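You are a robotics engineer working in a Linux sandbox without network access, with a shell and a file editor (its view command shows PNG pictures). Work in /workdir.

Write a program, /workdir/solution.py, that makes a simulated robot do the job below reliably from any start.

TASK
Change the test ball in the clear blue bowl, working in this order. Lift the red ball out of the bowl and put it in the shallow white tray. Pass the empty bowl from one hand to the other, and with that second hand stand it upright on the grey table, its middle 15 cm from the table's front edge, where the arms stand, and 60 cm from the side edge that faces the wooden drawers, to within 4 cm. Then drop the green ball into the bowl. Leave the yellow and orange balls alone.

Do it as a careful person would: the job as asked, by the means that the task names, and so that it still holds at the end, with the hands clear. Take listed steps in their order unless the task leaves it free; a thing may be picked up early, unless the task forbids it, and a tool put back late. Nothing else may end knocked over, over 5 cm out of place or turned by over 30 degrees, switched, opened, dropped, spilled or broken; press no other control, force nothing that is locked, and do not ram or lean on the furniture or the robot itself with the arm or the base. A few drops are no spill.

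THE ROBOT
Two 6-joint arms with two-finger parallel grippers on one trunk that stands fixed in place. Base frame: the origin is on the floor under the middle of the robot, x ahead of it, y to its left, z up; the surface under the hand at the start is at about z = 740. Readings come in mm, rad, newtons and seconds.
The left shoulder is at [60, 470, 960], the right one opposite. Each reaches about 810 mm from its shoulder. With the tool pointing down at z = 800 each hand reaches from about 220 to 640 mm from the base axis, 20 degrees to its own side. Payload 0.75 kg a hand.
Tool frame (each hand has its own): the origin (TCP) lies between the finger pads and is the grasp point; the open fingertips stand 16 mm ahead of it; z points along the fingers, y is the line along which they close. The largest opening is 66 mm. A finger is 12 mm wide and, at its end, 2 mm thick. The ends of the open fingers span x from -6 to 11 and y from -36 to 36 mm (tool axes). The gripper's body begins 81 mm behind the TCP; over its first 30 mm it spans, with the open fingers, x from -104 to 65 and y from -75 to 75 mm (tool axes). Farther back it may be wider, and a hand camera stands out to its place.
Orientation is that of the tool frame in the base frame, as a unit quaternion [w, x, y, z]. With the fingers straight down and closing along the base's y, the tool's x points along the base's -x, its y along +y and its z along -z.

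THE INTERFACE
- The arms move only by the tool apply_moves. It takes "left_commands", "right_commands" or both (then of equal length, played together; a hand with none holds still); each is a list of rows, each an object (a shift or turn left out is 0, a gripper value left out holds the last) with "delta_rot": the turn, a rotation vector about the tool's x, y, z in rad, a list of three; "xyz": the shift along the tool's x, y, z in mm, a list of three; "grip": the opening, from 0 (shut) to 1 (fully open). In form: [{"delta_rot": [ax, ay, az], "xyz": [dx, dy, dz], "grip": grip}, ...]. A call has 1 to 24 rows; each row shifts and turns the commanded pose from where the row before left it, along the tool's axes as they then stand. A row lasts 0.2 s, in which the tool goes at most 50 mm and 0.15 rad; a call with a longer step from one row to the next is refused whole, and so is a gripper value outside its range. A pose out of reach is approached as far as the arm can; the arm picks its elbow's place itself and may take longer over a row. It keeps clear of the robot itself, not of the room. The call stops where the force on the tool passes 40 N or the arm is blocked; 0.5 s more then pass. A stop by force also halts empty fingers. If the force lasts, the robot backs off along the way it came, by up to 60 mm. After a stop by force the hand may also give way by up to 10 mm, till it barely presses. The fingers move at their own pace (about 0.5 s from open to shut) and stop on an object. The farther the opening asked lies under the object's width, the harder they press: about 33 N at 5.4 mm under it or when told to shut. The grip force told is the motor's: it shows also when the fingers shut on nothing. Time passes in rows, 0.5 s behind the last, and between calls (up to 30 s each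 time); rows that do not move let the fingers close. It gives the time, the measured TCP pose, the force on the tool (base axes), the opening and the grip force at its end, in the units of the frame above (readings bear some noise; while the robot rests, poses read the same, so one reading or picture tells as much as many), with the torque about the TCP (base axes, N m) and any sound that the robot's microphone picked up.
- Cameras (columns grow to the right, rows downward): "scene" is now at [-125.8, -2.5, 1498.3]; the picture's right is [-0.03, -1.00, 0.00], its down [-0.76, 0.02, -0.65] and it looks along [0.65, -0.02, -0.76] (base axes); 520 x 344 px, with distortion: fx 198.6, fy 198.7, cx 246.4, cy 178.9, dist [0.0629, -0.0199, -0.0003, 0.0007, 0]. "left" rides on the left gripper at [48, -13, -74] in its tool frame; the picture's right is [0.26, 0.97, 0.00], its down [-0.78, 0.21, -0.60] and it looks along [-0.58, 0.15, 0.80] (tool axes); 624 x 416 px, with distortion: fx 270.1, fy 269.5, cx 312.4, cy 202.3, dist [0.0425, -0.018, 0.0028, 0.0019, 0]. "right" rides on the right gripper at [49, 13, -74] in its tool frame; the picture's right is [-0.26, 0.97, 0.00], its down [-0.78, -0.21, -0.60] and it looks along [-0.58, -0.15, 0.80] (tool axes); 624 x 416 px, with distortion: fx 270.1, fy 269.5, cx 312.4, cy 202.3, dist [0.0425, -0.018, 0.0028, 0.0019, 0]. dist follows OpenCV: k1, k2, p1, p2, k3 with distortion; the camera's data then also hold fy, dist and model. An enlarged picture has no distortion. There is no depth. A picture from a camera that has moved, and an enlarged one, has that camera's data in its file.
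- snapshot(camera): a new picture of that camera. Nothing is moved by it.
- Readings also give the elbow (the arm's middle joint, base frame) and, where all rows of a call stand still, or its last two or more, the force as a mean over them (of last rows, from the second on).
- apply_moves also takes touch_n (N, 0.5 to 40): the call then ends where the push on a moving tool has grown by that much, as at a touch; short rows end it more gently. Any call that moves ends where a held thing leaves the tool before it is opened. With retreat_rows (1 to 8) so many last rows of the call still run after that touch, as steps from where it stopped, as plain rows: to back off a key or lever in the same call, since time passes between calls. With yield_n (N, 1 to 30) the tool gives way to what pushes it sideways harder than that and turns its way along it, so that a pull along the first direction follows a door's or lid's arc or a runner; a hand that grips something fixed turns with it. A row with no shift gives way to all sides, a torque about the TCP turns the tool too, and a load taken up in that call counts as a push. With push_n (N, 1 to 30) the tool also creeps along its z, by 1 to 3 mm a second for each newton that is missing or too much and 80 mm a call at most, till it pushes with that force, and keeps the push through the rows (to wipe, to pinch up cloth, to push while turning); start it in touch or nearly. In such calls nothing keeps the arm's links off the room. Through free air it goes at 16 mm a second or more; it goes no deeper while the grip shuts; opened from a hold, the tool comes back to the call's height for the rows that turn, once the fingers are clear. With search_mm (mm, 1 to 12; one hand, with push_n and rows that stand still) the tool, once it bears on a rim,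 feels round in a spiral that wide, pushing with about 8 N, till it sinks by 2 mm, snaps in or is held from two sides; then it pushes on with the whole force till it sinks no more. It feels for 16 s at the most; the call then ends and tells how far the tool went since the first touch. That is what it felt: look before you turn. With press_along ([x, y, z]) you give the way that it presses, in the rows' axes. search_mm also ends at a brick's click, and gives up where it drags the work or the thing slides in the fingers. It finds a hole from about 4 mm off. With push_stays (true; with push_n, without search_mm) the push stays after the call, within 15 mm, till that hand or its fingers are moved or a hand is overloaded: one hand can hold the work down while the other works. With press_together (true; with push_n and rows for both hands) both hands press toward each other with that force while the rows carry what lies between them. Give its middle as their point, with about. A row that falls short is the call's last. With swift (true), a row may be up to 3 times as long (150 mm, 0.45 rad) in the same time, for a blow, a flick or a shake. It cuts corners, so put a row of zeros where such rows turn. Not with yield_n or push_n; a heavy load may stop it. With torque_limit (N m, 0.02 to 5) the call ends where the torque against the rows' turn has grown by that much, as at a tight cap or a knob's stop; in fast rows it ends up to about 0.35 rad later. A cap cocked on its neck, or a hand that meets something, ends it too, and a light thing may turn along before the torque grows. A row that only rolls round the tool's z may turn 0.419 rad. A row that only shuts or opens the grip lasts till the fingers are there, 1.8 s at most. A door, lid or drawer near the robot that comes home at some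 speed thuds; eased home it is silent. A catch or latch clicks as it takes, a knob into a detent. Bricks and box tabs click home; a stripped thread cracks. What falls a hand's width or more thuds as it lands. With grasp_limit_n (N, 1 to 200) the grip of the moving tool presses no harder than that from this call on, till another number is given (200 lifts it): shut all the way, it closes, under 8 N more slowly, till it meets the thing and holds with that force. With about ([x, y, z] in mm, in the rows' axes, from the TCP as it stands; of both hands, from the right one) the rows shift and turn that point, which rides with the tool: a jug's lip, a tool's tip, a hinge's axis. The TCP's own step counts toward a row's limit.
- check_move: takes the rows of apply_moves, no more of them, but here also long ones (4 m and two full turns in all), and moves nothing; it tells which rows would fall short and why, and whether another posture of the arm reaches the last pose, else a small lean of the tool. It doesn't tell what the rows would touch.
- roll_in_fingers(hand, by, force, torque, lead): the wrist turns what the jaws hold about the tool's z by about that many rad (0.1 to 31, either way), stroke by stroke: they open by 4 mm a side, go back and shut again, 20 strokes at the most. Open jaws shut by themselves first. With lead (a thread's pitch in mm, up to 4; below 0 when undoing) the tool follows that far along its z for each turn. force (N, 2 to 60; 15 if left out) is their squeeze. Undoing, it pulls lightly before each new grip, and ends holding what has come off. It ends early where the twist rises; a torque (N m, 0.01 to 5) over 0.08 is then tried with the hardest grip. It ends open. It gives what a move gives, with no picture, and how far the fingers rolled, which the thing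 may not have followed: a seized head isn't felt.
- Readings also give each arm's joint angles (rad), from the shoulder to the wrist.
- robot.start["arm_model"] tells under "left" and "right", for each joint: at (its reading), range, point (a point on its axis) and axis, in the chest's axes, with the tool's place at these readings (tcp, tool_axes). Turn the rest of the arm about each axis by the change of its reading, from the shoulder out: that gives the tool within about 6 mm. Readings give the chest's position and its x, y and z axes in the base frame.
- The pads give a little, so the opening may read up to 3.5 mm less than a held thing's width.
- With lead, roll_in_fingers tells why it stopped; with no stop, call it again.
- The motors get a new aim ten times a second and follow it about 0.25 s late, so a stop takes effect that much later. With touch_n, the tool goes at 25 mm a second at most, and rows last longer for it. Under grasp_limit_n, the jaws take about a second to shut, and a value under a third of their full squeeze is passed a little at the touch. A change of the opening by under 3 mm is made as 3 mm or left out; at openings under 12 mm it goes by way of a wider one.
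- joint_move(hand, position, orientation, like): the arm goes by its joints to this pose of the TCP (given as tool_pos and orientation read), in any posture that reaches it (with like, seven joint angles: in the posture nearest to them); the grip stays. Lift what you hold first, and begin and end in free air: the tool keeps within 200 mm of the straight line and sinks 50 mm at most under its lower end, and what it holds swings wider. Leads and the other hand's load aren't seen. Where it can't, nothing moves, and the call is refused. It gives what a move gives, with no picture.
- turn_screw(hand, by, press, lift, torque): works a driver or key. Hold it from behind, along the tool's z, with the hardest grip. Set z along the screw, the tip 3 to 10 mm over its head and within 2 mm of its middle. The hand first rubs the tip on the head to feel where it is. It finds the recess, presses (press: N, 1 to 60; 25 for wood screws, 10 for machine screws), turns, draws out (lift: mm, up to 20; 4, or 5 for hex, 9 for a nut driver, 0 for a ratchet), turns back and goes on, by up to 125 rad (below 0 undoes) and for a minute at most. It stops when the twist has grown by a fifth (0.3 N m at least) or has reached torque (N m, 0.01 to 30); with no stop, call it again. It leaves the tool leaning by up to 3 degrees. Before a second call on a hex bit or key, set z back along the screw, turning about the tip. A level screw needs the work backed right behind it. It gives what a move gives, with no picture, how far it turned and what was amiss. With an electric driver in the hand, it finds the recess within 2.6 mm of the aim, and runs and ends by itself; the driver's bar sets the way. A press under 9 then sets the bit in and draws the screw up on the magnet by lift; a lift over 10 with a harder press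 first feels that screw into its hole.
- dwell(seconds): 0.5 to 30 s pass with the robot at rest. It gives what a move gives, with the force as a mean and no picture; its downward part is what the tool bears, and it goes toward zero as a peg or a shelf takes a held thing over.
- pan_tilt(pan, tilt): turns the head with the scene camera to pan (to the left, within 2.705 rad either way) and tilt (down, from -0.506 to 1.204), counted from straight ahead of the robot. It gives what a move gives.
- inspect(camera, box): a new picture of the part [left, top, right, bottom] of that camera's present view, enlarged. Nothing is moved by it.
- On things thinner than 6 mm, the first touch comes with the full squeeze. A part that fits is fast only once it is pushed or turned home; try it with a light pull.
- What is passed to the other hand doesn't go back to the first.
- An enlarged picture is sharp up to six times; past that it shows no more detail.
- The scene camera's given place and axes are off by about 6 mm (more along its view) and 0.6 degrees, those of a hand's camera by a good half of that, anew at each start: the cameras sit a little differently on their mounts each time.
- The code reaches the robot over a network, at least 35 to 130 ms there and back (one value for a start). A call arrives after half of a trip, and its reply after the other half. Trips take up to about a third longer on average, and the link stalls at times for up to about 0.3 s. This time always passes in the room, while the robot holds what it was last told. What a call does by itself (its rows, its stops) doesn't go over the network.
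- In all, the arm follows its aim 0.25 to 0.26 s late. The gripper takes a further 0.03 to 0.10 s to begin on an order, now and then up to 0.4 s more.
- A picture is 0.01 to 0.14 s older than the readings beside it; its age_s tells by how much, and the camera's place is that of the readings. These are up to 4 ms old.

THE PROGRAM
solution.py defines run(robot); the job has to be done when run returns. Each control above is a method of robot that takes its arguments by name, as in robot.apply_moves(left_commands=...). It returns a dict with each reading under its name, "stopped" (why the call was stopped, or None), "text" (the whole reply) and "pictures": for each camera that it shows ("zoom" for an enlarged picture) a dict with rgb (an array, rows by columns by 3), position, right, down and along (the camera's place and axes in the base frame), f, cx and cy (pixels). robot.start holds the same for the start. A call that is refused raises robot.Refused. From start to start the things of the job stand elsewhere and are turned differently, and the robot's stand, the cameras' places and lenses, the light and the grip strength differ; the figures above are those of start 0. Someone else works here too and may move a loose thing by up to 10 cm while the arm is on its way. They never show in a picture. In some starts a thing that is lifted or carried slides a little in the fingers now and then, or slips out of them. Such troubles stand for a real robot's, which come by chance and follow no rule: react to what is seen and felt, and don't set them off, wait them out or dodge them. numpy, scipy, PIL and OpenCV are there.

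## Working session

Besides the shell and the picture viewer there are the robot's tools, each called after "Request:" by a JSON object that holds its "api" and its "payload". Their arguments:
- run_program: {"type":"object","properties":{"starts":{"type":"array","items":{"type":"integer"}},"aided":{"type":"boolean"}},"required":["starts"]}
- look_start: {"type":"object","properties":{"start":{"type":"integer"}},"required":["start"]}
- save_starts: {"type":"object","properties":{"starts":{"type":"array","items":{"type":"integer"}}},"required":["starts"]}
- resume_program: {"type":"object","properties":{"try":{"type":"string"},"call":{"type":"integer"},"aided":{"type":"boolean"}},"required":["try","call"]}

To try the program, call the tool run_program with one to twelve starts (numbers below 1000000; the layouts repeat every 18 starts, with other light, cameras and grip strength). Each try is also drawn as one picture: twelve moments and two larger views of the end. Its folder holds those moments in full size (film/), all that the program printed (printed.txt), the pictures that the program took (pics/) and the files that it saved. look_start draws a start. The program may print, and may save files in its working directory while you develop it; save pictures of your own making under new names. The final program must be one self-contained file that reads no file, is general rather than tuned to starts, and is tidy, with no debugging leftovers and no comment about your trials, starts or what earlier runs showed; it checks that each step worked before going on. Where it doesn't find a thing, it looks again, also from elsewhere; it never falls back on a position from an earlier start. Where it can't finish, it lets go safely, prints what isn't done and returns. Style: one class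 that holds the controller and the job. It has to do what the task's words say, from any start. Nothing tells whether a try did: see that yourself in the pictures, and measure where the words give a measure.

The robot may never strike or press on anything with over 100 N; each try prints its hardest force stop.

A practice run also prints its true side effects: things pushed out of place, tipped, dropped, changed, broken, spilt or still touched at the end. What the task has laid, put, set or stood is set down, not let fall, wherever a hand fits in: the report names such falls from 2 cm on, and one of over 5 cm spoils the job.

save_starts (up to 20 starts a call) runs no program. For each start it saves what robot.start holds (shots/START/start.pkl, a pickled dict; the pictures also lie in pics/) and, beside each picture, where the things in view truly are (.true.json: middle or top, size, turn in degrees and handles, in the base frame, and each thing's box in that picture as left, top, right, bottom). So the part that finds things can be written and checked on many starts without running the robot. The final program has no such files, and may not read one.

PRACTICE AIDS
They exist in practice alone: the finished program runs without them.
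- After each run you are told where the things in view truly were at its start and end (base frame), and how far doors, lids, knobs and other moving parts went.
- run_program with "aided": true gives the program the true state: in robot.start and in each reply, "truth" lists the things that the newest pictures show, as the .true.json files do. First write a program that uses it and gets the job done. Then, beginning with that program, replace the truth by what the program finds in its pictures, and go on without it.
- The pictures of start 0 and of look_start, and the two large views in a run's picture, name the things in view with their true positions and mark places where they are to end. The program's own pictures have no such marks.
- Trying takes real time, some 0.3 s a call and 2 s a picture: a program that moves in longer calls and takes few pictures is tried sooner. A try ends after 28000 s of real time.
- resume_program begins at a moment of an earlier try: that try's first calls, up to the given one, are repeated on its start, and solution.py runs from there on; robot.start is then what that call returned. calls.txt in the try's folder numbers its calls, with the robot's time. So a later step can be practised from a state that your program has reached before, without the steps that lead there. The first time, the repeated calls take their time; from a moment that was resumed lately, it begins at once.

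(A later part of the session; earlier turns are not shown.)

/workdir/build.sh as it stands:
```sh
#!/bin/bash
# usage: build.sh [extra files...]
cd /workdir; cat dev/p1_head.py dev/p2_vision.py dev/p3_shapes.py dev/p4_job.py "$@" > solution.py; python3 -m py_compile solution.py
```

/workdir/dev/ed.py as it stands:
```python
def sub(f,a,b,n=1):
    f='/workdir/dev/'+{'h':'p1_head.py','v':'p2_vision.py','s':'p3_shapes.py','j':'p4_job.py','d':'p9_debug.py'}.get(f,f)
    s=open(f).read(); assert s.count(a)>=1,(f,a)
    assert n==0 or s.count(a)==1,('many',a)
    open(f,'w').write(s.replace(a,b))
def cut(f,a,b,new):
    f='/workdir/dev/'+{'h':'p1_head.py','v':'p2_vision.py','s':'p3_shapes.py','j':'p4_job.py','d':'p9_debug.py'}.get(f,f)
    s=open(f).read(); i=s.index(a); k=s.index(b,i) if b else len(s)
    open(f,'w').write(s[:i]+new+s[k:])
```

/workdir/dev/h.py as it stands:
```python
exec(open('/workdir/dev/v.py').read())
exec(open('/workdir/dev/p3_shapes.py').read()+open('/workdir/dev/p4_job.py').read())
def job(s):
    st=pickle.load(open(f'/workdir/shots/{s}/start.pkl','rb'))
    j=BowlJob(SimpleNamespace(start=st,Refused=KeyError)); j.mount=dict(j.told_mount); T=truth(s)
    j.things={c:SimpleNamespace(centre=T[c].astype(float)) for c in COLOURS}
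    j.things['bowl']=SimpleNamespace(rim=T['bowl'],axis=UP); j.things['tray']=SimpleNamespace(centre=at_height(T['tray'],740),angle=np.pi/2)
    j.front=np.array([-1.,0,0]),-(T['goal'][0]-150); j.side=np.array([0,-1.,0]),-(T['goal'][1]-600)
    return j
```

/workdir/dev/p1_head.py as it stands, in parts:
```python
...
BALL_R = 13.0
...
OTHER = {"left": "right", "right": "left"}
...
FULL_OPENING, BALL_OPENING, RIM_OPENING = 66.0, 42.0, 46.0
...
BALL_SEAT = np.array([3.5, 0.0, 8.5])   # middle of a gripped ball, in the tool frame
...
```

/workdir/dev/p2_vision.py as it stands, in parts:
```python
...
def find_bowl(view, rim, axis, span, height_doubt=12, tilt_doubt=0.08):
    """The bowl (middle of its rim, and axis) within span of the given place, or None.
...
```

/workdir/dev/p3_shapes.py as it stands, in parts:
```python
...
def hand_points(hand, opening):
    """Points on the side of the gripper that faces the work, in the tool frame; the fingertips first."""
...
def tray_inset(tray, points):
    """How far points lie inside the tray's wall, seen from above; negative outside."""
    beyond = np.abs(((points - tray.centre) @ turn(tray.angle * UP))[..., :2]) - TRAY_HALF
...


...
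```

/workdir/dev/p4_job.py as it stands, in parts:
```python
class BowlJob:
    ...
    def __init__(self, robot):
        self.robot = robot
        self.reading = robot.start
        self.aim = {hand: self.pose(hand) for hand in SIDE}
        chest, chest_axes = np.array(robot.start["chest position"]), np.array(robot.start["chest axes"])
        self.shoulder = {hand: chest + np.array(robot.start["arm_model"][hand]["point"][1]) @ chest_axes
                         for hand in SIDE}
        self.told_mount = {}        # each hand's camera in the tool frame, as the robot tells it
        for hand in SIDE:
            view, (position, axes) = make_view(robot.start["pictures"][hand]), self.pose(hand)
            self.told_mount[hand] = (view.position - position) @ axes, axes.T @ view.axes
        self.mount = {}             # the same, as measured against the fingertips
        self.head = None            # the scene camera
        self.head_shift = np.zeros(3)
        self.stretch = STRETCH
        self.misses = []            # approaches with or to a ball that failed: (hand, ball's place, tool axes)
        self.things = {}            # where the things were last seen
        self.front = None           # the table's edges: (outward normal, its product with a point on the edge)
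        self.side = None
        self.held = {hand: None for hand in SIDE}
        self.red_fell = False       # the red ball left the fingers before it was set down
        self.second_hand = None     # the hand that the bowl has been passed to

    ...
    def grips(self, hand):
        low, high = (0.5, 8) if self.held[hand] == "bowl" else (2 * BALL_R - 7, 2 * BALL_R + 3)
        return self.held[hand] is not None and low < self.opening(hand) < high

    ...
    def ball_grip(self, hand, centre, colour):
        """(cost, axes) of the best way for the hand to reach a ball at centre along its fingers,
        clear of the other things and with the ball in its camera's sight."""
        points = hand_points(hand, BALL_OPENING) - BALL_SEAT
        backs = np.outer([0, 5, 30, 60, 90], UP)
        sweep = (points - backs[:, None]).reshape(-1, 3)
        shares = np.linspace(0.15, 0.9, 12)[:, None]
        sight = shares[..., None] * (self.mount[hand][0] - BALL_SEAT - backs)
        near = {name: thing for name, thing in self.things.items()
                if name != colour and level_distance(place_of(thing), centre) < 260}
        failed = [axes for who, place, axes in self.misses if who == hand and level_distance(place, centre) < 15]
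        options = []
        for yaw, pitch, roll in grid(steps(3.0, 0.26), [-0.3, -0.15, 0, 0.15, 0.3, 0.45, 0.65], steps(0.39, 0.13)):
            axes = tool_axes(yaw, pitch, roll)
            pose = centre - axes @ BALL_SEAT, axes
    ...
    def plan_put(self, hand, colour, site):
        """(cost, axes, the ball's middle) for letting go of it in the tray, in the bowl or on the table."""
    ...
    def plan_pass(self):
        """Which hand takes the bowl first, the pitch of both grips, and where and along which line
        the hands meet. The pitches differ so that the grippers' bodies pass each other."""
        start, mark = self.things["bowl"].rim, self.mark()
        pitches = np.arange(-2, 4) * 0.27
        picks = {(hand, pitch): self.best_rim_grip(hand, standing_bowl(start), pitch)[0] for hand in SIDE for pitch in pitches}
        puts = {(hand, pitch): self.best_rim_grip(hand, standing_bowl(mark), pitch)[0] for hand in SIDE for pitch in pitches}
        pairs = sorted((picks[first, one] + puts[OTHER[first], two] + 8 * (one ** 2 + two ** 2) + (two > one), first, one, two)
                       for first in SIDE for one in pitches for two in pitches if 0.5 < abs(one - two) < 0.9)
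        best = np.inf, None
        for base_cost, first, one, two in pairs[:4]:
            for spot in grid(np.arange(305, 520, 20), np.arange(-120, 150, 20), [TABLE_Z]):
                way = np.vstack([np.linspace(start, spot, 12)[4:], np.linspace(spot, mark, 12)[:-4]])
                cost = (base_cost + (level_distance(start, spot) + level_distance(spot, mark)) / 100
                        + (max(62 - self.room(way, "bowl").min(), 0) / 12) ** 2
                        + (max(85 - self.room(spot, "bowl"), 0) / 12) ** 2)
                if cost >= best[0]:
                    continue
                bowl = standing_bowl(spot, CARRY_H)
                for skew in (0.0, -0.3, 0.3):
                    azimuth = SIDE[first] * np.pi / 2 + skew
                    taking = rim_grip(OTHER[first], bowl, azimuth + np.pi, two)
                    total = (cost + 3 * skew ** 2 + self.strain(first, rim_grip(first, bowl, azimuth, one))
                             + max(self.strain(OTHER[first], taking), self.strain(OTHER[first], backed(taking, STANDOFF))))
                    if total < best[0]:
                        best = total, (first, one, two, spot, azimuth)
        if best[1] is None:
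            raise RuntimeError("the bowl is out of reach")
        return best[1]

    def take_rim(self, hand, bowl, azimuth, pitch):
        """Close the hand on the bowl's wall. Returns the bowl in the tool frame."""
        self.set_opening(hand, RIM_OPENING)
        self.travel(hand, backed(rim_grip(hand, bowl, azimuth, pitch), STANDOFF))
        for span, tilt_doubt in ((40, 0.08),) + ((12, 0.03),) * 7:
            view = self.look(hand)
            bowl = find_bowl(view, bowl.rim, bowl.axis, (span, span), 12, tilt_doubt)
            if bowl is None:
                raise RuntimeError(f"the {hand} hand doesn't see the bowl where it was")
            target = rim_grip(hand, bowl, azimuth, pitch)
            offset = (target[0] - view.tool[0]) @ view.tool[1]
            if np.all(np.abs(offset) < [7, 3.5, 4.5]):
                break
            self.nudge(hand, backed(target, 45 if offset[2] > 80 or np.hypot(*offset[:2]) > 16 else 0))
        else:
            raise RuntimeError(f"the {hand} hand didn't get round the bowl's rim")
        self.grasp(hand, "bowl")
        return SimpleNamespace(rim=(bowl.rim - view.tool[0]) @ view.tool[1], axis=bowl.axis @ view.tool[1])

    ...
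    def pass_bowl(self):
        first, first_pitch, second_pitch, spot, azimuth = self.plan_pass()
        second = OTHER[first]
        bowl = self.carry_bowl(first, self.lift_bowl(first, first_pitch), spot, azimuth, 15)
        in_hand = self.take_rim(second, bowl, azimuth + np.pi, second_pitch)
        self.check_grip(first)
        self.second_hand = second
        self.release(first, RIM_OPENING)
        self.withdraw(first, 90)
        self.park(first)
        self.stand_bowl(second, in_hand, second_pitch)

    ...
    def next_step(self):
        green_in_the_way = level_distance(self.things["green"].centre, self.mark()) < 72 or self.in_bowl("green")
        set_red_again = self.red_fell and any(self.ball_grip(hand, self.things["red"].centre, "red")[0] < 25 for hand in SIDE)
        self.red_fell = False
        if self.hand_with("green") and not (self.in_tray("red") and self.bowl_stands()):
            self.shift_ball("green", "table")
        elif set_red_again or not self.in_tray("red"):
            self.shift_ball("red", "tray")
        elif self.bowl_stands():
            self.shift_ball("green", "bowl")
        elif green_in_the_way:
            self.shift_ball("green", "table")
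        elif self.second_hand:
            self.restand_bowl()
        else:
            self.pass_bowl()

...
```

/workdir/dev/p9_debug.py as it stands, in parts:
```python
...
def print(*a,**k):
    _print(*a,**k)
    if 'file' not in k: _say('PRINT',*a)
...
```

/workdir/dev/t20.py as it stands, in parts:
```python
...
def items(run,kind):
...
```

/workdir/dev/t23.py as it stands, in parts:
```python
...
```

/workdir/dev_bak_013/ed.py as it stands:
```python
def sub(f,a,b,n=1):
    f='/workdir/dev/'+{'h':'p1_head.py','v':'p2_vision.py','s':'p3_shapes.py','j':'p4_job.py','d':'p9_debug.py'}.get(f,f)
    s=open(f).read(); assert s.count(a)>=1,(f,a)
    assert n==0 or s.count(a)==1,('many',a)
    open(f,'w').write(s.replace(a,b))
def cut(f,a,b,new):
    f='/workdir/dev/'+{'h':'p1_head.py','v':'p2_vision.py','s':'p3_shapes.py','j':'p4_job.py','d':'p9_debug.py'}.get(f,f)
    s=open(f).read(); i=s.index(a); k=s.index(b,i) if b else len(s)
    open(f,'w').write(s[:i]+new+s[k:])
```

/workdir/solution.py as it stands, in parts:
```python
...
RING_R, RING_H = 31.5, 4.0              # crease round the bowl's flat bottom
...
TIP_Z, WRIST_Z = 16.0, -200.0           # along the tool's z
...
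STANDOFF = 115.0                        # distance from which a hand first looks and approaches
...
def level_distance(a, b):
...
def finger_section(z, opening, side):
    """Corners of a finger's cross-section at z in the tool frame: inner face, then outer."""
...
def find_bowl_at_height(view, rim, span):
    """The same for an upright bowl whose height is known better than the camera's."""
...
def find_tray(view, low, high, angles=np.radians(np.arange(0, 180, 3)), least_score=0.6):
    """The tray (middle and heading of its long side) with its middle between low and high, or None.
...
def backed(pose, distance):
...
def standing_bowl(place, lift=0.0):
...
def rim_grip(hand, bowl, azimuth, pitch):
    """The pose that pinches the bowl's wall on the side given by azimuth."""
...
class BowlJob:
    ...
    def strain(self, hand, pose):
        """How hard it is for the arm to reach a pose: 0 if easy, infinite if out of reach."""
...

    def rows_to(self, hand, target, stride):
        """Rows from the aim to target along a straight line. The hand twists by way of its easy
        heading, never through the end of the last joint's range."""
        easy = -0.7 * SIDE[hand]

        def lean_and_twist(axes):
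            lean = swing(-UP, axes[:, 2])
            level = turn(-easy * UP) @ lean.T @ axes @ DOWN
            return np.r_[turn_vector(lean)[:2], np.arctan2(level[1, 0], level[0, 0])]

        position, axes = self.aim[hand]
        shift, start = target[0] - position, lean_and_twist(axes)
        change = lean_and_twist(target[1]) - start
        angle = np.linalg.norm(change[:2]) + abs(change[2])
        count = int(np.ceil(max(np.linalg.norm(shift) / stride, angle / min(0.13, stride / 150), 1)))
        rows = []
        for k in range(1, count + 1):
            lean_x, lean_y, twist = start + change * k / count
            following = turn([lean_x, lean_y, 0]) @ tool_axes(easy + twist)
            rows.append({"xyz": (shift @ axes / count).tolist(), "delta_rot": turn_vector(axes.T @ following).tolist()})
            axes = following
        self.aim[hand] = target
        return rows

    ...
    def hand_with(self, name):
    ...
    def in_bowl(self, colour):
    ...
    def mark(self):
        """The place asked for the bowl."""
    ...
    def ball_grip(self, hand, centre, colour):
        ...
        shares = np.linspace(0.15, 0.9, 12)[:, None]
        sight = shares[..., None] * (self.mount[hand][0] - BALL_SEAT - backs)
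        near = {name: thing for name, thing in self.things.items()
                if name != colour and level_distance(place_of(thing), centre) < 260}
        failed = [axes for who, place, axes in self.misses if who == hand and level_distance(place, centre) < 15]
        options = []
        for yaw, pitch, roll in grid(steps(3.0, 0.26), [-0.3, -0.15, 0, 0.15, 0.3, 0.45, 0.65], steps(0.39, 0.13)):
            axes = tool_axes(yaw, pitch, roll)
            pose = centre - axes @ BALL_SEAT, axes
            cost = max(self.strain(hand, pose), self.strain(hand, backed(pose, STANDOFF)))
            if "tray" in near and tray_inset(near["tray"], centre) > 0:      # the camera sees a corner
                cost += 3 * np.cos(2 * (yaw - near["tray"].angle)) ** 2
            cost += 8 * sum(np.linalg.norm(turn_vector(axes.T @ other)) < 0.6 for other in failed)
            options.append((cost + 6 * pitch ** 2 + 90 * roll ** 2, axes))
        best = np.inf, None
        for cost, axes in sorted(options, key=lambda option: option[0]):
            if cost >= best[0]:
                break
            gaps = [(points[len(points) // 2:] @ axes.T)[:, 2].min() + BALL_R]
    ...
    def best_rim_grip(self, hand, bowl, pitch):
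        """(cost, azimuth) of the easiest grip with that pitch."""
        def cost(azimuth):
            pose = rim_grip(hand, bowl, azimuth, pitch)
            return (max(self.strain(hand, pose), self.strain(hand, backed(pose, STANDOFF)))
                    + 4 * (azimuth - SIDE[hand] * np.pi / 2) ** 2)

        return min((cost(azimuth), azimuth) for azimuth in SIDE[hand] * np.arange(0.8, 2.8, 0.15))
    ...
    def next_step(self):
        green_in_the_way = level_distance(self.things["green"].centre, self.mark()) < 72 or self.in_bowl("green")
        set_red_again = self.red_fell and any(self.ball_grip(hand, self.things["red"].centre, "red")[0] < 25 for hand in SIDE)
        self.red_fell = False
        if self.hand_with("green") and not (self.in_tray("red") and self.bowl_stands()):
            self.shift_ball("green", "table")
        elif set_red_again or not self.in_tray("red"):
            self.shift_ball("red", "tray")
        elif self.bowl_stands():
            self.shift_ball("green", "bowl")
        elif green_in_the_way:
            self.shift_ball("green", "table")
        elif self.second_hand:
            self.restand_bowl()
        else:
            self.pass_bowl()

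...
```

View /tmp/m.png

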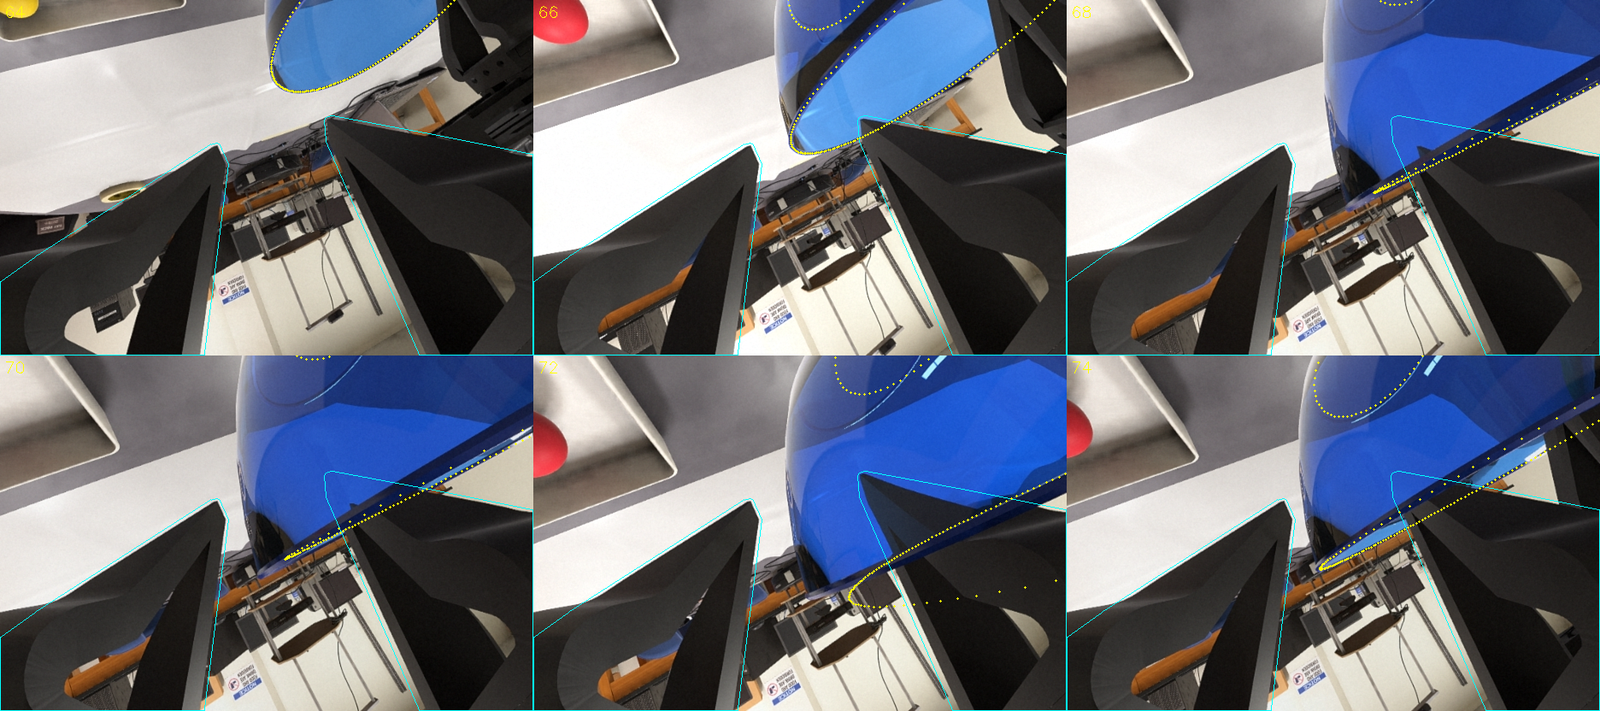

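```bash
cd /workdir && cat > /tmp/w.py <<'E'
import glob,re,numpy as np
W={'red':[],'green':[],'bowl':[]}
for f in sorted(glob.glob('runs/01[0-6]_start*/debug.txt')):
    L=open(f).read().split('\n')
    for i,l in enumerate(L):
        m=re.search(r'grasp \[(\w+) (\w+)\]',l)
        if m:
            w=re.search(r' w ([\d.]+)',L[i+1])
            if w: W[m.group(2)].append((float(w.group(1)),f.split('/')[1]))
for k,v in W.items():
    v.sort(); print(k,len(v),v[:4],v[-5:])
E
python3 /tmp/w.py; grep -n "PRINT\|ball_grip\|grasp" runs/016_start0/debug.txt | cut -c1-250
```

```text
red 63 [(22.4, '010_start0'), (22.4, '011_start5'), (22.4, '013_start12'), (22.4, '014_start20')] [(23.1, '013_start11'), (23.1, '014_start26'), (23.1, '016_start11'), (23.2, '015_start36'), (25.3, '016_start0')]
green 61 [(22.4, '010_start0'), (22.4, '011_start5'), (22.4, '013_start12'), (22.4, '013_start14')] [(23.1, '016_start11'), (23.2, '015_start36'), (23.2, '015_start36'), (23.2, '015_start36'), (26.1, '014_start22')]
bowl 129 [(1.7, '014_start20'), (1.8, '014_start27'), (1.8, '015_start34'), (1.8, '015_start34')] [(4.1, '016_start1'), (4.1, '016_start3'), (4.1, '016_start9'), (4.2, '016_start11'), (4.8, '016_start12')]
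1:[   0.0 #0] PRINT start 0 ('red', 1, 0.5)
25:[  18.0 #14] ball_grip [left [ 412. -124.  757.] red] => [32.08 R(x[-0.69  0.4  -0.61] z[ 0.53 -0.3  -0.8 ])] 0.2s
26:[  18.0 #14] ball_grip [right [ 412. -124.  757.] red] => [1.02 R(x[-0.7   0.7   0.15] z[-0.11  0.11 -0.99])] 0.2s
27:[  18.0 #14] ball_grip [left [419.2  12.5 757. ] red] => [7.62 R(x[-0.99  0.   -0.15] z[ 0.15  0.   -0.99])] 0.3s
28:[  18.0 #14] ball_grip [right [419.2  12.5 757. ] red] => [10.06 R(x[-0.99  0.   -0.15] z[ 0.15  0.   -0.99])] 0.3s
39:[  29.7 #23] grasp [right red]
54:[  40.2 #30] PRINT Setback: injected slip
70:[  48.4 #38] ball_grip [left [ 448.2 -164.   757. ] red] => [inf None] 0.1s
71:[  48.4 #38] ball_grip [right [ 448.2 -164.   757. ] red] => [17.92 R(x[-0.01 -1.    0.  ] z[ 0.13 -0.   -0.99])] 0.5s
73:[  48.4 #38] ball_grip [left [ 414. -124.  757.] red] => [32.23 R(x[-0.69  0.4  -0.61] z[ 0.53 -0.3  -0.8 ])] 0.2s
74:[  48.4 #38] ball_grip [right [ 414. -124.  757.] red] => [1.35 R(x[ 0.69 -0.71 -0.15] z[-0.1   0.11 -0.99])] 0.2s
75:[  48.4 #38] ball_grip [left [ 448.2 -164.   757. ] red] => [inf None] 0.1s
76:[  48.4 #38] ball_grip [right [ 448.2 -164.   757. ] red] => [17.92 R(x[-0.01 -1.    0.  ] z[ 0.13 -0.   -0.99])] 0.5s
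87:[  61.9 #47] grasp [right red]
98:[  74.3 #52] PRINT Setback: the tray isn't where it was seen
161:[ 106.8 #73] PRINT Setback: not found: tray
214:[ 135.3 #93] PRINT Setback: not found: tray
265:[ 163.2 #113] PRINT Setback: not found: tray
314:[ 191.1 #133] PRINT Setback: not found: tray
365:[ 219.1 #153] PRINT Setback: not found: tray
416:[ 247.9 #173] PRINT Setback: not found: tray
467:[ 276.0 #193] PRINT Setback: not found: tray
523:[ 304.9 #213] PRINT Setback: not found: tray
584:[ 333.2 #233] PRINT Setback: not found: tray
642:[ 361.0 #253] PRINT Setback: not found: tray
696:[ 389.4 #273] PRINT Setback: not found: tray
749:[ 418.4 #293] PRINT Setback: not found: tray
802:[ 447.1 #313] PRINT Setback: not found: tray
858:[ 475.9 #333] PRINT Setback: not found: tray
863:[ 477.5 #334] ball_grip [left [300. -40. 753.] red] => [0.15 R(x[-0.5   0.85 -0.15] z[ 0.08 -0.13 -0.99])] 0.2s
864:[ 477.5 #334] ball_grip [right [300. -40. 753.] red] => [0.00 R(x[-0.51 -0.86  0.  ] z[ 0.  0. -1.])] 0.2s
887:[ 492.6 #344] PRINT Setback: the right hand was stopped: stopped in row 2 (right hand): the force on the tool passed its limit at 40 N (the readings are from after the stop); the commanded pose is now the measured one
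901:[ 503.6 #349] ball_grip [left [300. -40. 753.] red] => [0.15 R(x[-0.5   0.85 -0.15] z[ 0.08 -0.13 -0.99])] 0.2s
902:[ 503.6 #349] ball_grip [right [300. -40. 753.] red] => [0.25 R(x[-0.97 -0.26  0.  ] z[ 0.  0. -1.])] 0.2s
917:[ 514.8 #355] PRINT Setback: the right hand was stopped: stopped in row 2 (right hand): the force on the tool passed its limit at 40 N (the readings are from after the stop); the commanded pose is now the measured one
985:[ 554.8 #379] PRINT Setback: not found: tray
990:[ 556.6 #380] PRINT Not done: put the red ball in the tray; pass the bowl to the other hand; stand the bowl on its mark; drop the green ball into the bowl
```

```bash
cd /workdir && cat > /tmp/e.py <<'E'
exec(open('/workdir/dev/ed.py').read())
sub('j','''        sweep = (points - backs[:, None]).reshape(-1, 3)
''','''        stroke = [hand_points(hand, opening)[:16] - BALL_SEAT for opening in np.arange(2 * BALL_R, BALL_OPENING, 5)]
        sweep = np.vstack([(points - backs[:, None]).reshape(-1, 3)] + stroke)
''')
sub('j','(2 * BALL_R - 7, 2 * BALL_R + 3)','(2 * BALL_R - 7, 2 * BALL_R - 1.3)')
sub('j','"red")[0] < 25 for hand','"red")[0] < 14 for hand')
sub('j','''            bowl = find_bowl(view, bowl.rim, bowl.axis, (span, span), 12, tilt_doubt)
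''','''            if (view.position - bowl.rim) @ bowl.axis > 16:     # seen edge-on, the rim tells too little
                bowl = find_bowl(view, bowl.rim, bowl.axis, (span, span), 12, tilt_doubt)
''')
sub('j','''        self.things = {}  ''','''        self.passes = []            # ways of passing the bowl that were tried: (first hand, both pitches)
        self.things = {}  ''')
sub('j','''        pairs = sorted((picks[first, one] + puts[OTHER[first], two] + 8 * (one ** 2 + two ** 2) + (two > one), first, one, two)
                       for first in SIDE for one in pitches for two in pitches if 0.5 < abs(one - two) < 0.9)
''','''        pairs = sorted((picks[first, one] + puts[OTHER[first], two] + 8 * (one ** 2 + two ** 2) + (two > one)
                        + 5 * self.passes.count((first, one, two)), first, one, two)
                       for first in SIDE for one in pitches for two in pitches if 0.5 < abs(one - two) < 0.9)
''')
sub('j','''        second = OTHER[first]
''','''        second = OTHER[first]
        self.passes.append((first, first_pitch, second_pitch))
''')
E
python3 /tmp/e.py && cat > dev/t24.py <<'E'
exec(open('/workdir/dev/h.py').read())
import time
j=job(0); t=j.things['tray']; print(t.centre)
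for c in ([448.2,-164,757],[438,-164,757],[410,-105,757],[438,-104,757],[382,-200,757],[410,-200,757],[380,-150,757]):
    c=np.array(c,float); j.things['red'].centre=c
    t0=time.time(); cost,ax=j.ball_grip('right',c,'red')
    print(c,'inset %.0f'%tray_inset(t,c),'%.1f'%cost,None if ax is None else np.round(ax[:,1],2),None if ax is None else np.round(ax[:,2],2),'%.1fs'%(time.time()-t0))
print(j.things['yellow'].centre,j.things['orange'].centre)
for s in range(18):
    j=job(s); o=[]
    for h in SIDE:
        o+= [j.ball_grip(h,j.things['red'].centre,'red')[0], j.plan_put(h,'red','tray')[0]]
    g=[j.ball_grip(h,j.things['green'].centre,'green')[0] for h in SIDE]
    print(s,np.round(o,1),np.round(g,1))
E
python3 dev/t24.py
```

```text
[ 410. -153.  740.]
[ 448.2 -164.   757. ] inset 5 41.9 [-0.3  1.   0. ] [ 0.4  0.1 -0.9] 0.6s
[ 438. -164.  757.] inset 15 38.9 [-0.7  0.7  0. ] [ 0.1  0.1 -1. ] 0.6s
[ 410. -105.  757.] inset 16 8.7 [-1.  0.  0.] [ 0.   0.3 -1. ] 0.4s
[ 438. -104.  757.] inset 14 40.7 [-0.3  1.   0. ] [ 0.  0. -1.] 0.5s
[ 382. -200.  757.] inset 16 45.7 [-0.7  0.7  0. ] [ 0.4  0.4 -0.8] 0.7s
[ 410. -200.  757.] inset 16 45.1 [0. 1. 0.] [ 0.  0. -1.] 0.6s
[ 380. -150.  757.] inset 14 19.2 [-0.   1.  -0.1] [-0.1 -0.1 -1. ] 0.6s
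[ 428. -193.  757.] [ 392. -193.  757.]
0 [ 9.8 40.4 10.4  0. ] [ 0. inf]
1 [114.6   inf   5.9   0. ] [0.4 0.6]
2 [11.9  inf  6.   0. ] [0.  5.1]
3 [61.   inf  7.1  0. ] [0.2 3.9]
4 [13.5 65.1 13.3  0. ] [0.6 inf]
5 [52.1  inf  5.9  0. ] [0.1 0.3]
6 [59.9  inf  5.9  0. ] [0.5 0.6]
7 [ 7.2 10.6 60.7  0.4] [0.1 inf]
8 [ 9.6 30.2 11.1  0. ] [ 0. inf]
9 [ 8.2 12.2 58.3  0.1] [ 0. inf]
10 [inf inf 6.  0.1] [0.5 0.1]
11 [  5.9   0.5 112.2   0.9] [ 0. inf]
12 [  6.3   4.5 109.2   0.9] [ 0. inf]
13 [109.9   inf   6.3   0. ] [0.5 inf]
14 [inf inf 5.9 0.1] [1.4 1.4]
15 [40.4  inf  6.3  0. ] [ 0.1 12.3]
16 [inf inf  6.  0.] [2.2 5.6]
17 [12.2  inf  6.   0. ] [0.  5.7]
```

```bash
cd /workdir && ./build.sh dev/p9_debug.py dev/p9_fault.py
```

```text
(no output)
```

Request:
{"api": "run_program", "payload": {"starts": [0,12,18,30,29,27], "aided": true}}

```text
start 0: the program ran to its end; ended at 143 s after 113 calls; force stops 0; side effects: none; picture: runs/017_start0/film.png
truly, at the start (base frame, mm): ball middle [410.0, 7.0, 757.0], turned -90.0 degrees; ball tray middle [410.0, -153.0, 752.0], turned -90.0 degrees; bowl middle [410.0, 7.0, 778.0], turned -90.0 degrees; table front strip top [370.0, 118.0, 740.0], turned -90.0 degrees; ball middle [463.0, 238.0, 753.0], turned -52.0 degrees; ball middle [392.0, -193.0, 757.0], turned -90.0 degrees; ball middle [428.0, -193.0, 757.0], turned -90.0 degrees
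truly, at the end (base frame, mm): ball middle [439.0, -172.0, 757.0], turned -159.0 degrees; ball tray middle [410.0, -153.0, 752.0], turned -90.0 degrees; bowl middle [374.0, 113.0, 778.0], turned -113.0 degrees; table front strip top [370.0, 118.0, 740.0], turned -90.0 degrees; ball middle [373.0, 112.0, 757.0], turned -67.0 degrees; ball middle [426.0, -201.0, 757.0], turned -89.0 degrees; ball middle [392.0, -193.0, 757.0], turned -90.0 degrees
start 0 ('red', 1, 0.5)
Setback: injected slip
Done; the bowl stands 5 mm from its mark.

start 12: the program ran to its end; ended at 167 s after 123 calls; force stops 0; side effects: none; picture: runs/017_start12/film.png
truly, at the start (base frame, mm): ball middle [460.0, 109.0, 757.0], turned -90.0 degrees; ball tray middle [460.0, -51.0, 752.0], turned -90.0 degrees; bowl middle [460.0, 109.0, 778.0], turned -90.0 degrees; table front strip top [420.0, 168.0, 740.0], turned -90.0 degrees; ball middle [447.0, 291.0, 753.0], turned -52.0 degrees; ball middle [442.0, -91.0, 757.0], turned -90.0 degrees; ball middle [478.0, -91.0, 757.0], turned -90.0 degrees
truly, at the end (base frame, mm): ball middle [462.0, -27.0, 757.0], turned 27.0 degrees; ball tray middle [460.0, -50.0, 752.0], turned -90.0 degrees; bowl middle [443.0, 163.0, 778.0], turned -79.0 degrees; table front strip top [420.0, 168.0, 740.0], turned -90.0 degrees; ball middle [445.0, 164.0, 757.0], turned -82.0 degrees; ball middle [442.0, -90.0, 757.0], turned -90.0 degrees; ball middle [478.0, -90.0, 757.0], turned -90.0 degrees
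start 12 None
Done; the bowl stands 10 mm from its mark.

start 18: the program ran to its end; ended at 151 s after 115 calls; force stops 0; side effects: none; picture: runs/017_start18/film.png
truly, at the start (base frame, mm): ball middle [410.0, 7.0, 757.0], turned -90.0 degrees; ball tray middle [410.0, -153.0, 752.0], turned -90.0 degrees; bowl middle [410.0, 7.0, 778.0], turned -90.0 degrees; table front strip top [370.0, 118.0, 740.0], turned -90.0 degrees; ball middle [463.0, 238.0, 753.0], turned -52.0 degrees; ball middle [392.0, -193.0, 757.0], turned -90.0 degrees; ball middle [428.0, -193.0, 757.0], turned -90.0 degrees
truly, at the end (base frame, mm): ball middle [382.0, -172.0, 757.0], turned 37.0 degrees; ball tray middle [410.0, -153.0, 752.0], turned -90.0 degrees; bowl middle [374.0, 108.0, 778.0], turned -109.0 degrees; table front strip top [370.0, 118.0, 740.0], turned -90.0 degrees; ball middle [371.0, 113.0, 757.0], turned -67.0 degrees; ball middle [392.0, -202.0, 757.0], turned -77.0 degrees; ball middle [428.0, -193.0, 757.0], turned -90.0 degrees
start 18 ('red', 1, 0.5)
Setback: injected slip
Done; the bowl stands 6 mm from its mark.

start 30: the program ran to its end; ended at 159 s after 123 calls; force stops 0; side effects: none; picture: runs/017_start30/film.png
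truly, at the start (base frame, mm): ball middle [460.0, 109.0, 757.0], turned -90.0 degrees; ball tray middle [460.0, -51.0, 752.0], turned -90.0 degrees; bowl middle [460.0, 109.0, 778.0], turned -90.0 degrees; table front strip top [420.0, 168.0, 740.0], turned -90.0 degrees; ball middle [447.0, 291.0, 753.0], turned -51.0 degrees; ball middle [442.0, -91.0, 757.0], turned -90.0 degrees; ball middle [478.0, -91.0, 757.0], turned -90.0 degrees
truly, at the end (base frame, mm): ball middle [460.0, -27.0, 757.0], turned 41.0 degrees; ball tray middle [460.0, -51.0, 752.0], turned -90.0 degrees; bowl middle [432.0, 158.0, 778.0], turned -83.0 degrees; table front strip top [420.0, 168.0, 740.0], turned -90.0 degrees; ball middle [434.0, 161.0, 757.0], turned -82.0 degrees; ball middle [442.0, -91.0, 757.0], turned -90.0 degrees; ball middle [478.0, -91.0, 757.0], turned -90.0 degrees
start 30 None
Done; the bowl stands 2 mm from its mark.

start 29: the program ran to its end; ended at 153 s after 120 calls; force stops 0; side effects: none; picture: runs/017_start29/film.png
truly, at the start (base frame, mm): ball middle [410.0, 144.0, 757.0], turned -90.0 degrees; ball tray middle [410.0, -16.0, 752.0], turned -90.0 degrees; bowl middle [410.0, 144.0, 778.0], turned -90.0 degrees; table front strip top [370.0, 168.0, 740.0], turned -90.0 degrees; ball middle [393.0, 287.0, 753.0], turned 20.0 degrees; ball middle [392.0, -56.0, 757.0], turned -90.0 degrees; ball middle [428.0, -56.0, 757.0], turned -90.0 degrees
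truly, at the end (base frame, mm): ball middle [407.0, 15.0, 757.0], turned 28.0 degrees; ball tray middle [409.0, -14.0, 752.0], turned -89.0 degrees; bowl middle [384.0, 156.0, 778.0], turned -97.0 degrees; table front strip top [370.0, 168.0, 740.0], turned -90.0 degrees; ball middle [388.0, 159.0, 757.0], turned -11.0 degrees; ball middle [392.0, -55.0, 757.0], turned -89.0 degrees; ball middle [428.0, -54.0, 757.0], turned -89.0 degrees
start 29 None
Done; the bowl stands 2 mm from its mark.

start 27: the program ran to its end; ended at 153 s after 120 calls; force stops 0; side effects: none; picture: runs/017_start27/film.png
truly, at the start (base frame, mm): ball middle [460.0, 76.0, 757.0], turned -90.0 degrees; ball tray middle [460.0, -84.0, 752.0], turned -90.0 degrees; bowl middle [460.0, 76.0, 778.0], turned -90.0 degrees; table front strip top [420.0, 118.0, 740.0], turned -90.0 degrees; ball middle [461.0, 256.0, 753.0], turned -141.0 degrees; ball middle [442.0, -124.0, 757.0], turned -90.0 degrees; ball middle [478.0, -124.0, 757.0], turned -90.0 degrees
truly, at the end (base frame, mm): ball middle [458.0, -64.0, 757.0], turned -148.0 degrees; ball tray middle [460.0, -84.0, 752.0], turned -90.0 degrees; bowl middle [436.0, 115.0, 778.0], turned -87.0 degrees; table front strip top [420.0, 118.0, 740.0], turned -90.0 degrees; ball middle [435.0, 115.0, 757.0], turned -156.0 degrees; ball middle [442.0, -124.0, 757.0], turned -90.0 degrees; ball middle [478.0, -124.0, 757.0], turned -90.0 degrees
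start 27 None
Done; the bowl stands 7 mm from its mark.
```

```bash
cd /workdir && ./build.sh && python3 - <<'E'
import ast,re
s=open('solution.py').read(); t=ast.parse(s)
names=set()
for n in ast.walk(t):
    if isinstance(n,(ast.FunctionDef,)): names.add(n.name)
for n in t.body:
    if isinstance(n,ast.Assign):
        for x in ast.walk(n.targets[0]):
            if isinstance(x,ast.Name): names.add(x.id)
    if isinstance(n,(ast.Import,ast.ImportFrom)):
        for a in n.names: names.add(a.asname or a.name)
for n in sorted(names):
    c=len(re.findall(r'\b'+re.escape(n)+r'\b',s))
    if c<2: print('unused',n)
for i,l in enumerate(s.split('\n'),1):
    if len(l)>120: print(i,len(l),l.strip()[:150])
print(len(s.split('\n')))
E
python3 -m pyflakes solution.py 2>&1 | head
```

```text
unused __init__
unused run
444 122 fingers = [finger_section(z, opening, side) for z in (TIP_Z, 6, -4, -14, -24, -34, -44, -54, -64) for side in (-1, 1)]
703 125 sights = [("bowl", find_bowl_at_height(view, standing_bowl(middle).rim, span)), ("tray", find_tray(view, low, high))]
801 126 return not self.hand_with(colour) and level_distance(self.things[colour].centre, self.things["bowl"].rim) < RING_R + 6
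995 127 picks = {(hand, pitch): self.best_rim_grip(hand, standing_bowl(start), pitch)[0] for hand in SIDE for pitch in pitches}
996 125 puts = {(hand, pitch): self.best_rim_grip(hand, standing_bowl(mark), pitch)[0] for hand in SIDE for pitch in pitches}
1014 123 + max(self.strain(OTHER[first], taking), self.strain(OTHER[first], backed(taking, STANDOFF))))
1121 126 set_red_again = self.red_fell and any(self.ball_grip(hand, self.things["red"].centre, "red")[0] < 14 for hand in SIDE)
1171
python3.13: No module named pyflakes
```

```bash
cd /workdir && cat > /tmp/e.py <<'E'
exec(open('/workdir/dev/ed.py').read())
sub('s','''    fingers = [finger_section(z, opening, side) for z in (TIP_Z, 6, -4, -14, -24, -34, -44, -54, -64) for side in (-1, 1)]
''','''    fingers = [finger_section(z, opening, side) for z in TIP_Z - 10 * np.arange(9) for side in (-1, 1)]
''')
sub('j','''        sights = [("bowl", find_bowl_at_height(view, standing_bowl(middle).rim, span)), ("tray", find_tray(view, low, high))]
''','''        sights = [("bowl", find_bowl_at_height(view, standing_bowl(middle).rim, span)),
                  ("tray", find_tray(view, low, high))]
''')
sub('j','''        return not self.hand_with(colour) and level_distance(self.things[colour].centre, self.things["bowl"].rim) < RING_R + 6
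''','''        ball, bowl = self.things[colour], self.things["bowl"]
        return not self.hand_with(colour) and level_distance(ball.centre, bowl.rim) < RING_R + 6
''')
sub('j','''        picks = {(hand, pitch): self.best_rim_grip(hand, standing_bowl(start), pitch)[0] for hand in SIDE for pitch in pitches}
        puts = {(hand, pitch): self.best_rim_grip(hand, standing_bowl(mark), pitch)[0] for hand in SIDE for pitch in pitches}
''','''        picks, puts = ({(hand, pitch): self.best_rim_grip(hand, standing_bowl(place), pitch)[0]
                        for hand in SIDE for pitch in pitches} for place in (start, mark))
''')
sub('j','''                             + max(self.strain(OTHER[first], taking), self.strain(OTHER[first], backed(taking, STANDOFF))))
''','''                             + self.approach_strain(OTHER[first], taking))
''')
sub('j','''    def rows_to(self, hand, target, stride):''','''    def approach_strain(self, hand, pose):
        return max(self.strain(hand, pose), self.strain(hand, backed(pose, STANDOFF)))

    def rows_to(self, hand, target, stride):''')
sub('j','''            pose = centre - axes @ BALL_SEAT, axes
            cost = max(self.strain(hand, pose), self.strain(hand, backed(pose, STANDOFF)))
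''','''            cost = self.approach_strain(hand, (centre - axes @ BALL_SEAT, axes))
''')
sub('j','''            pose = rim_grip(hand, bowl, azimuth, pitch)
            return (max(self.strain(hand, pose), self.strain(hand, backed(pose, STANDOFF)))
                    + 4 * (azimuth - SIDE[hand] * np.pi / 2) ** 2)
''','''            pose = rim_grip(hand, bowl, azimuth, pitch)
            return self.approach_strain(hand, pose) + 4 * (azimuth - SIDE[hand] * np.pi / 2) ** 2
''')
sub('j','''        green_in_the_way = level_distance(self.things["green"].centre, self.mark()) < 72 or self.in_bowl("green")
        set_red_again = self.red_fell and any(self.ball_grip(hand, self.things["red"].centre, "red")[0] < 14 for hand in SIDE)
''','''        red, green = self.things["red"], self.things["green"]
        green_in_the_way = level_distance(green.centre, self.mark()) < 72 or self.in_bowl("green")
        set_red_again = self.red_fell and any(self.ball_grip(hand, red.centre, "red")[0] < 14 for hand in SIDE)
''')
E
python3 /tmp/e.py && ./build.sh && awk 'length>120' solution.py; python3 dev/t23.py | head -20; grep -n "debug\|truth\|pickle\|open(" solution.py
```

```text
0 r+1-1  r+1-1  r+1-1  r+1-1  r+1-1     .      .      .    | restand    0   0   0   0   0   0   0   0
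1 r+1-1  r+1-1     .   r+1-1  r+1-1     .      .      .    | restand    0   0   0   0   0   0   0   0
2 r+1-1  r+1-1  r+1-1  r+1-1  r+1-1     .      .      .    | restand    0   0   0   0   0   0   0   0
3 r+2+0  r+2+0     .      .   r+1-1     .      .      .    | restand    0   0   0   0   0   0   0   0
4 r+1-1     .      .   r+1-1  r+1-1     .      .      .    | restand    0   0   0   0   0   0   0   0
5 r+1-1  r+1-1     .      .   r+1-1     .      .      .    | restand    0   0   0   0   0   0   0   0
6 r+1-1  r+1-1  r+1-1  r+1-1  r+1-1     .      .      .    | restand    0   0   0   0   0   0   0   0
7 r+3+0     .      .   r+2+0  r+1-1     .      .      .    | restand    0   0   0   0   0   0   0   0
8 r+1-1  r+1-1  r+1-1  r+1-1  r+1-1     .      .      .    | restand    0   0   0   0   0   0   0   0
9 l+0+2  l+0+2  l-1+1  r+2+0  r+1-1     .      .      .    | restand    0   0   0   0   0   0   0   0
10 r+1-1  r+1-1  r+1-1  r-1+1  r-1+1     .      .      .    | restand    0   0   0   0   0   0   0   0
11 l+0+2  l+0+2     .   l+0+2  r+1-1     .      .      .    | restand    0   0   0   0   0   0   0   0
12 l+0+2  l+0+2  l+0+2  r+2+0  r+1-1     .      .      .    | restand    0   0   0   0   0   0   0   0
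13 r+1-1  r+1-1  r+1-1  r+1-1  r+1-1     .      .      .    | restand    0   0   0   0   0   0   0   0
14 r+1-1  r+1-1  r+1-1  r+1-1  r+1-1     .      .      .    | restand    0   0   0   0   0   0   0   0
15 r+1-1  r+1-1  r+1-1  r+1-1  r+1-1     .      .      .    | restand    0   0   0   0   0   0   0   0
16 r+1-1     .      .   r+1-1  r+1-1     .      .      .    | restand    0   0   0   0   0   0   0   0
17 r+1-1  r+1-1  r+1-1  r+1-1  r+1-1     .      .      .    | restand    0   0   0   0   0   0   0   0
```

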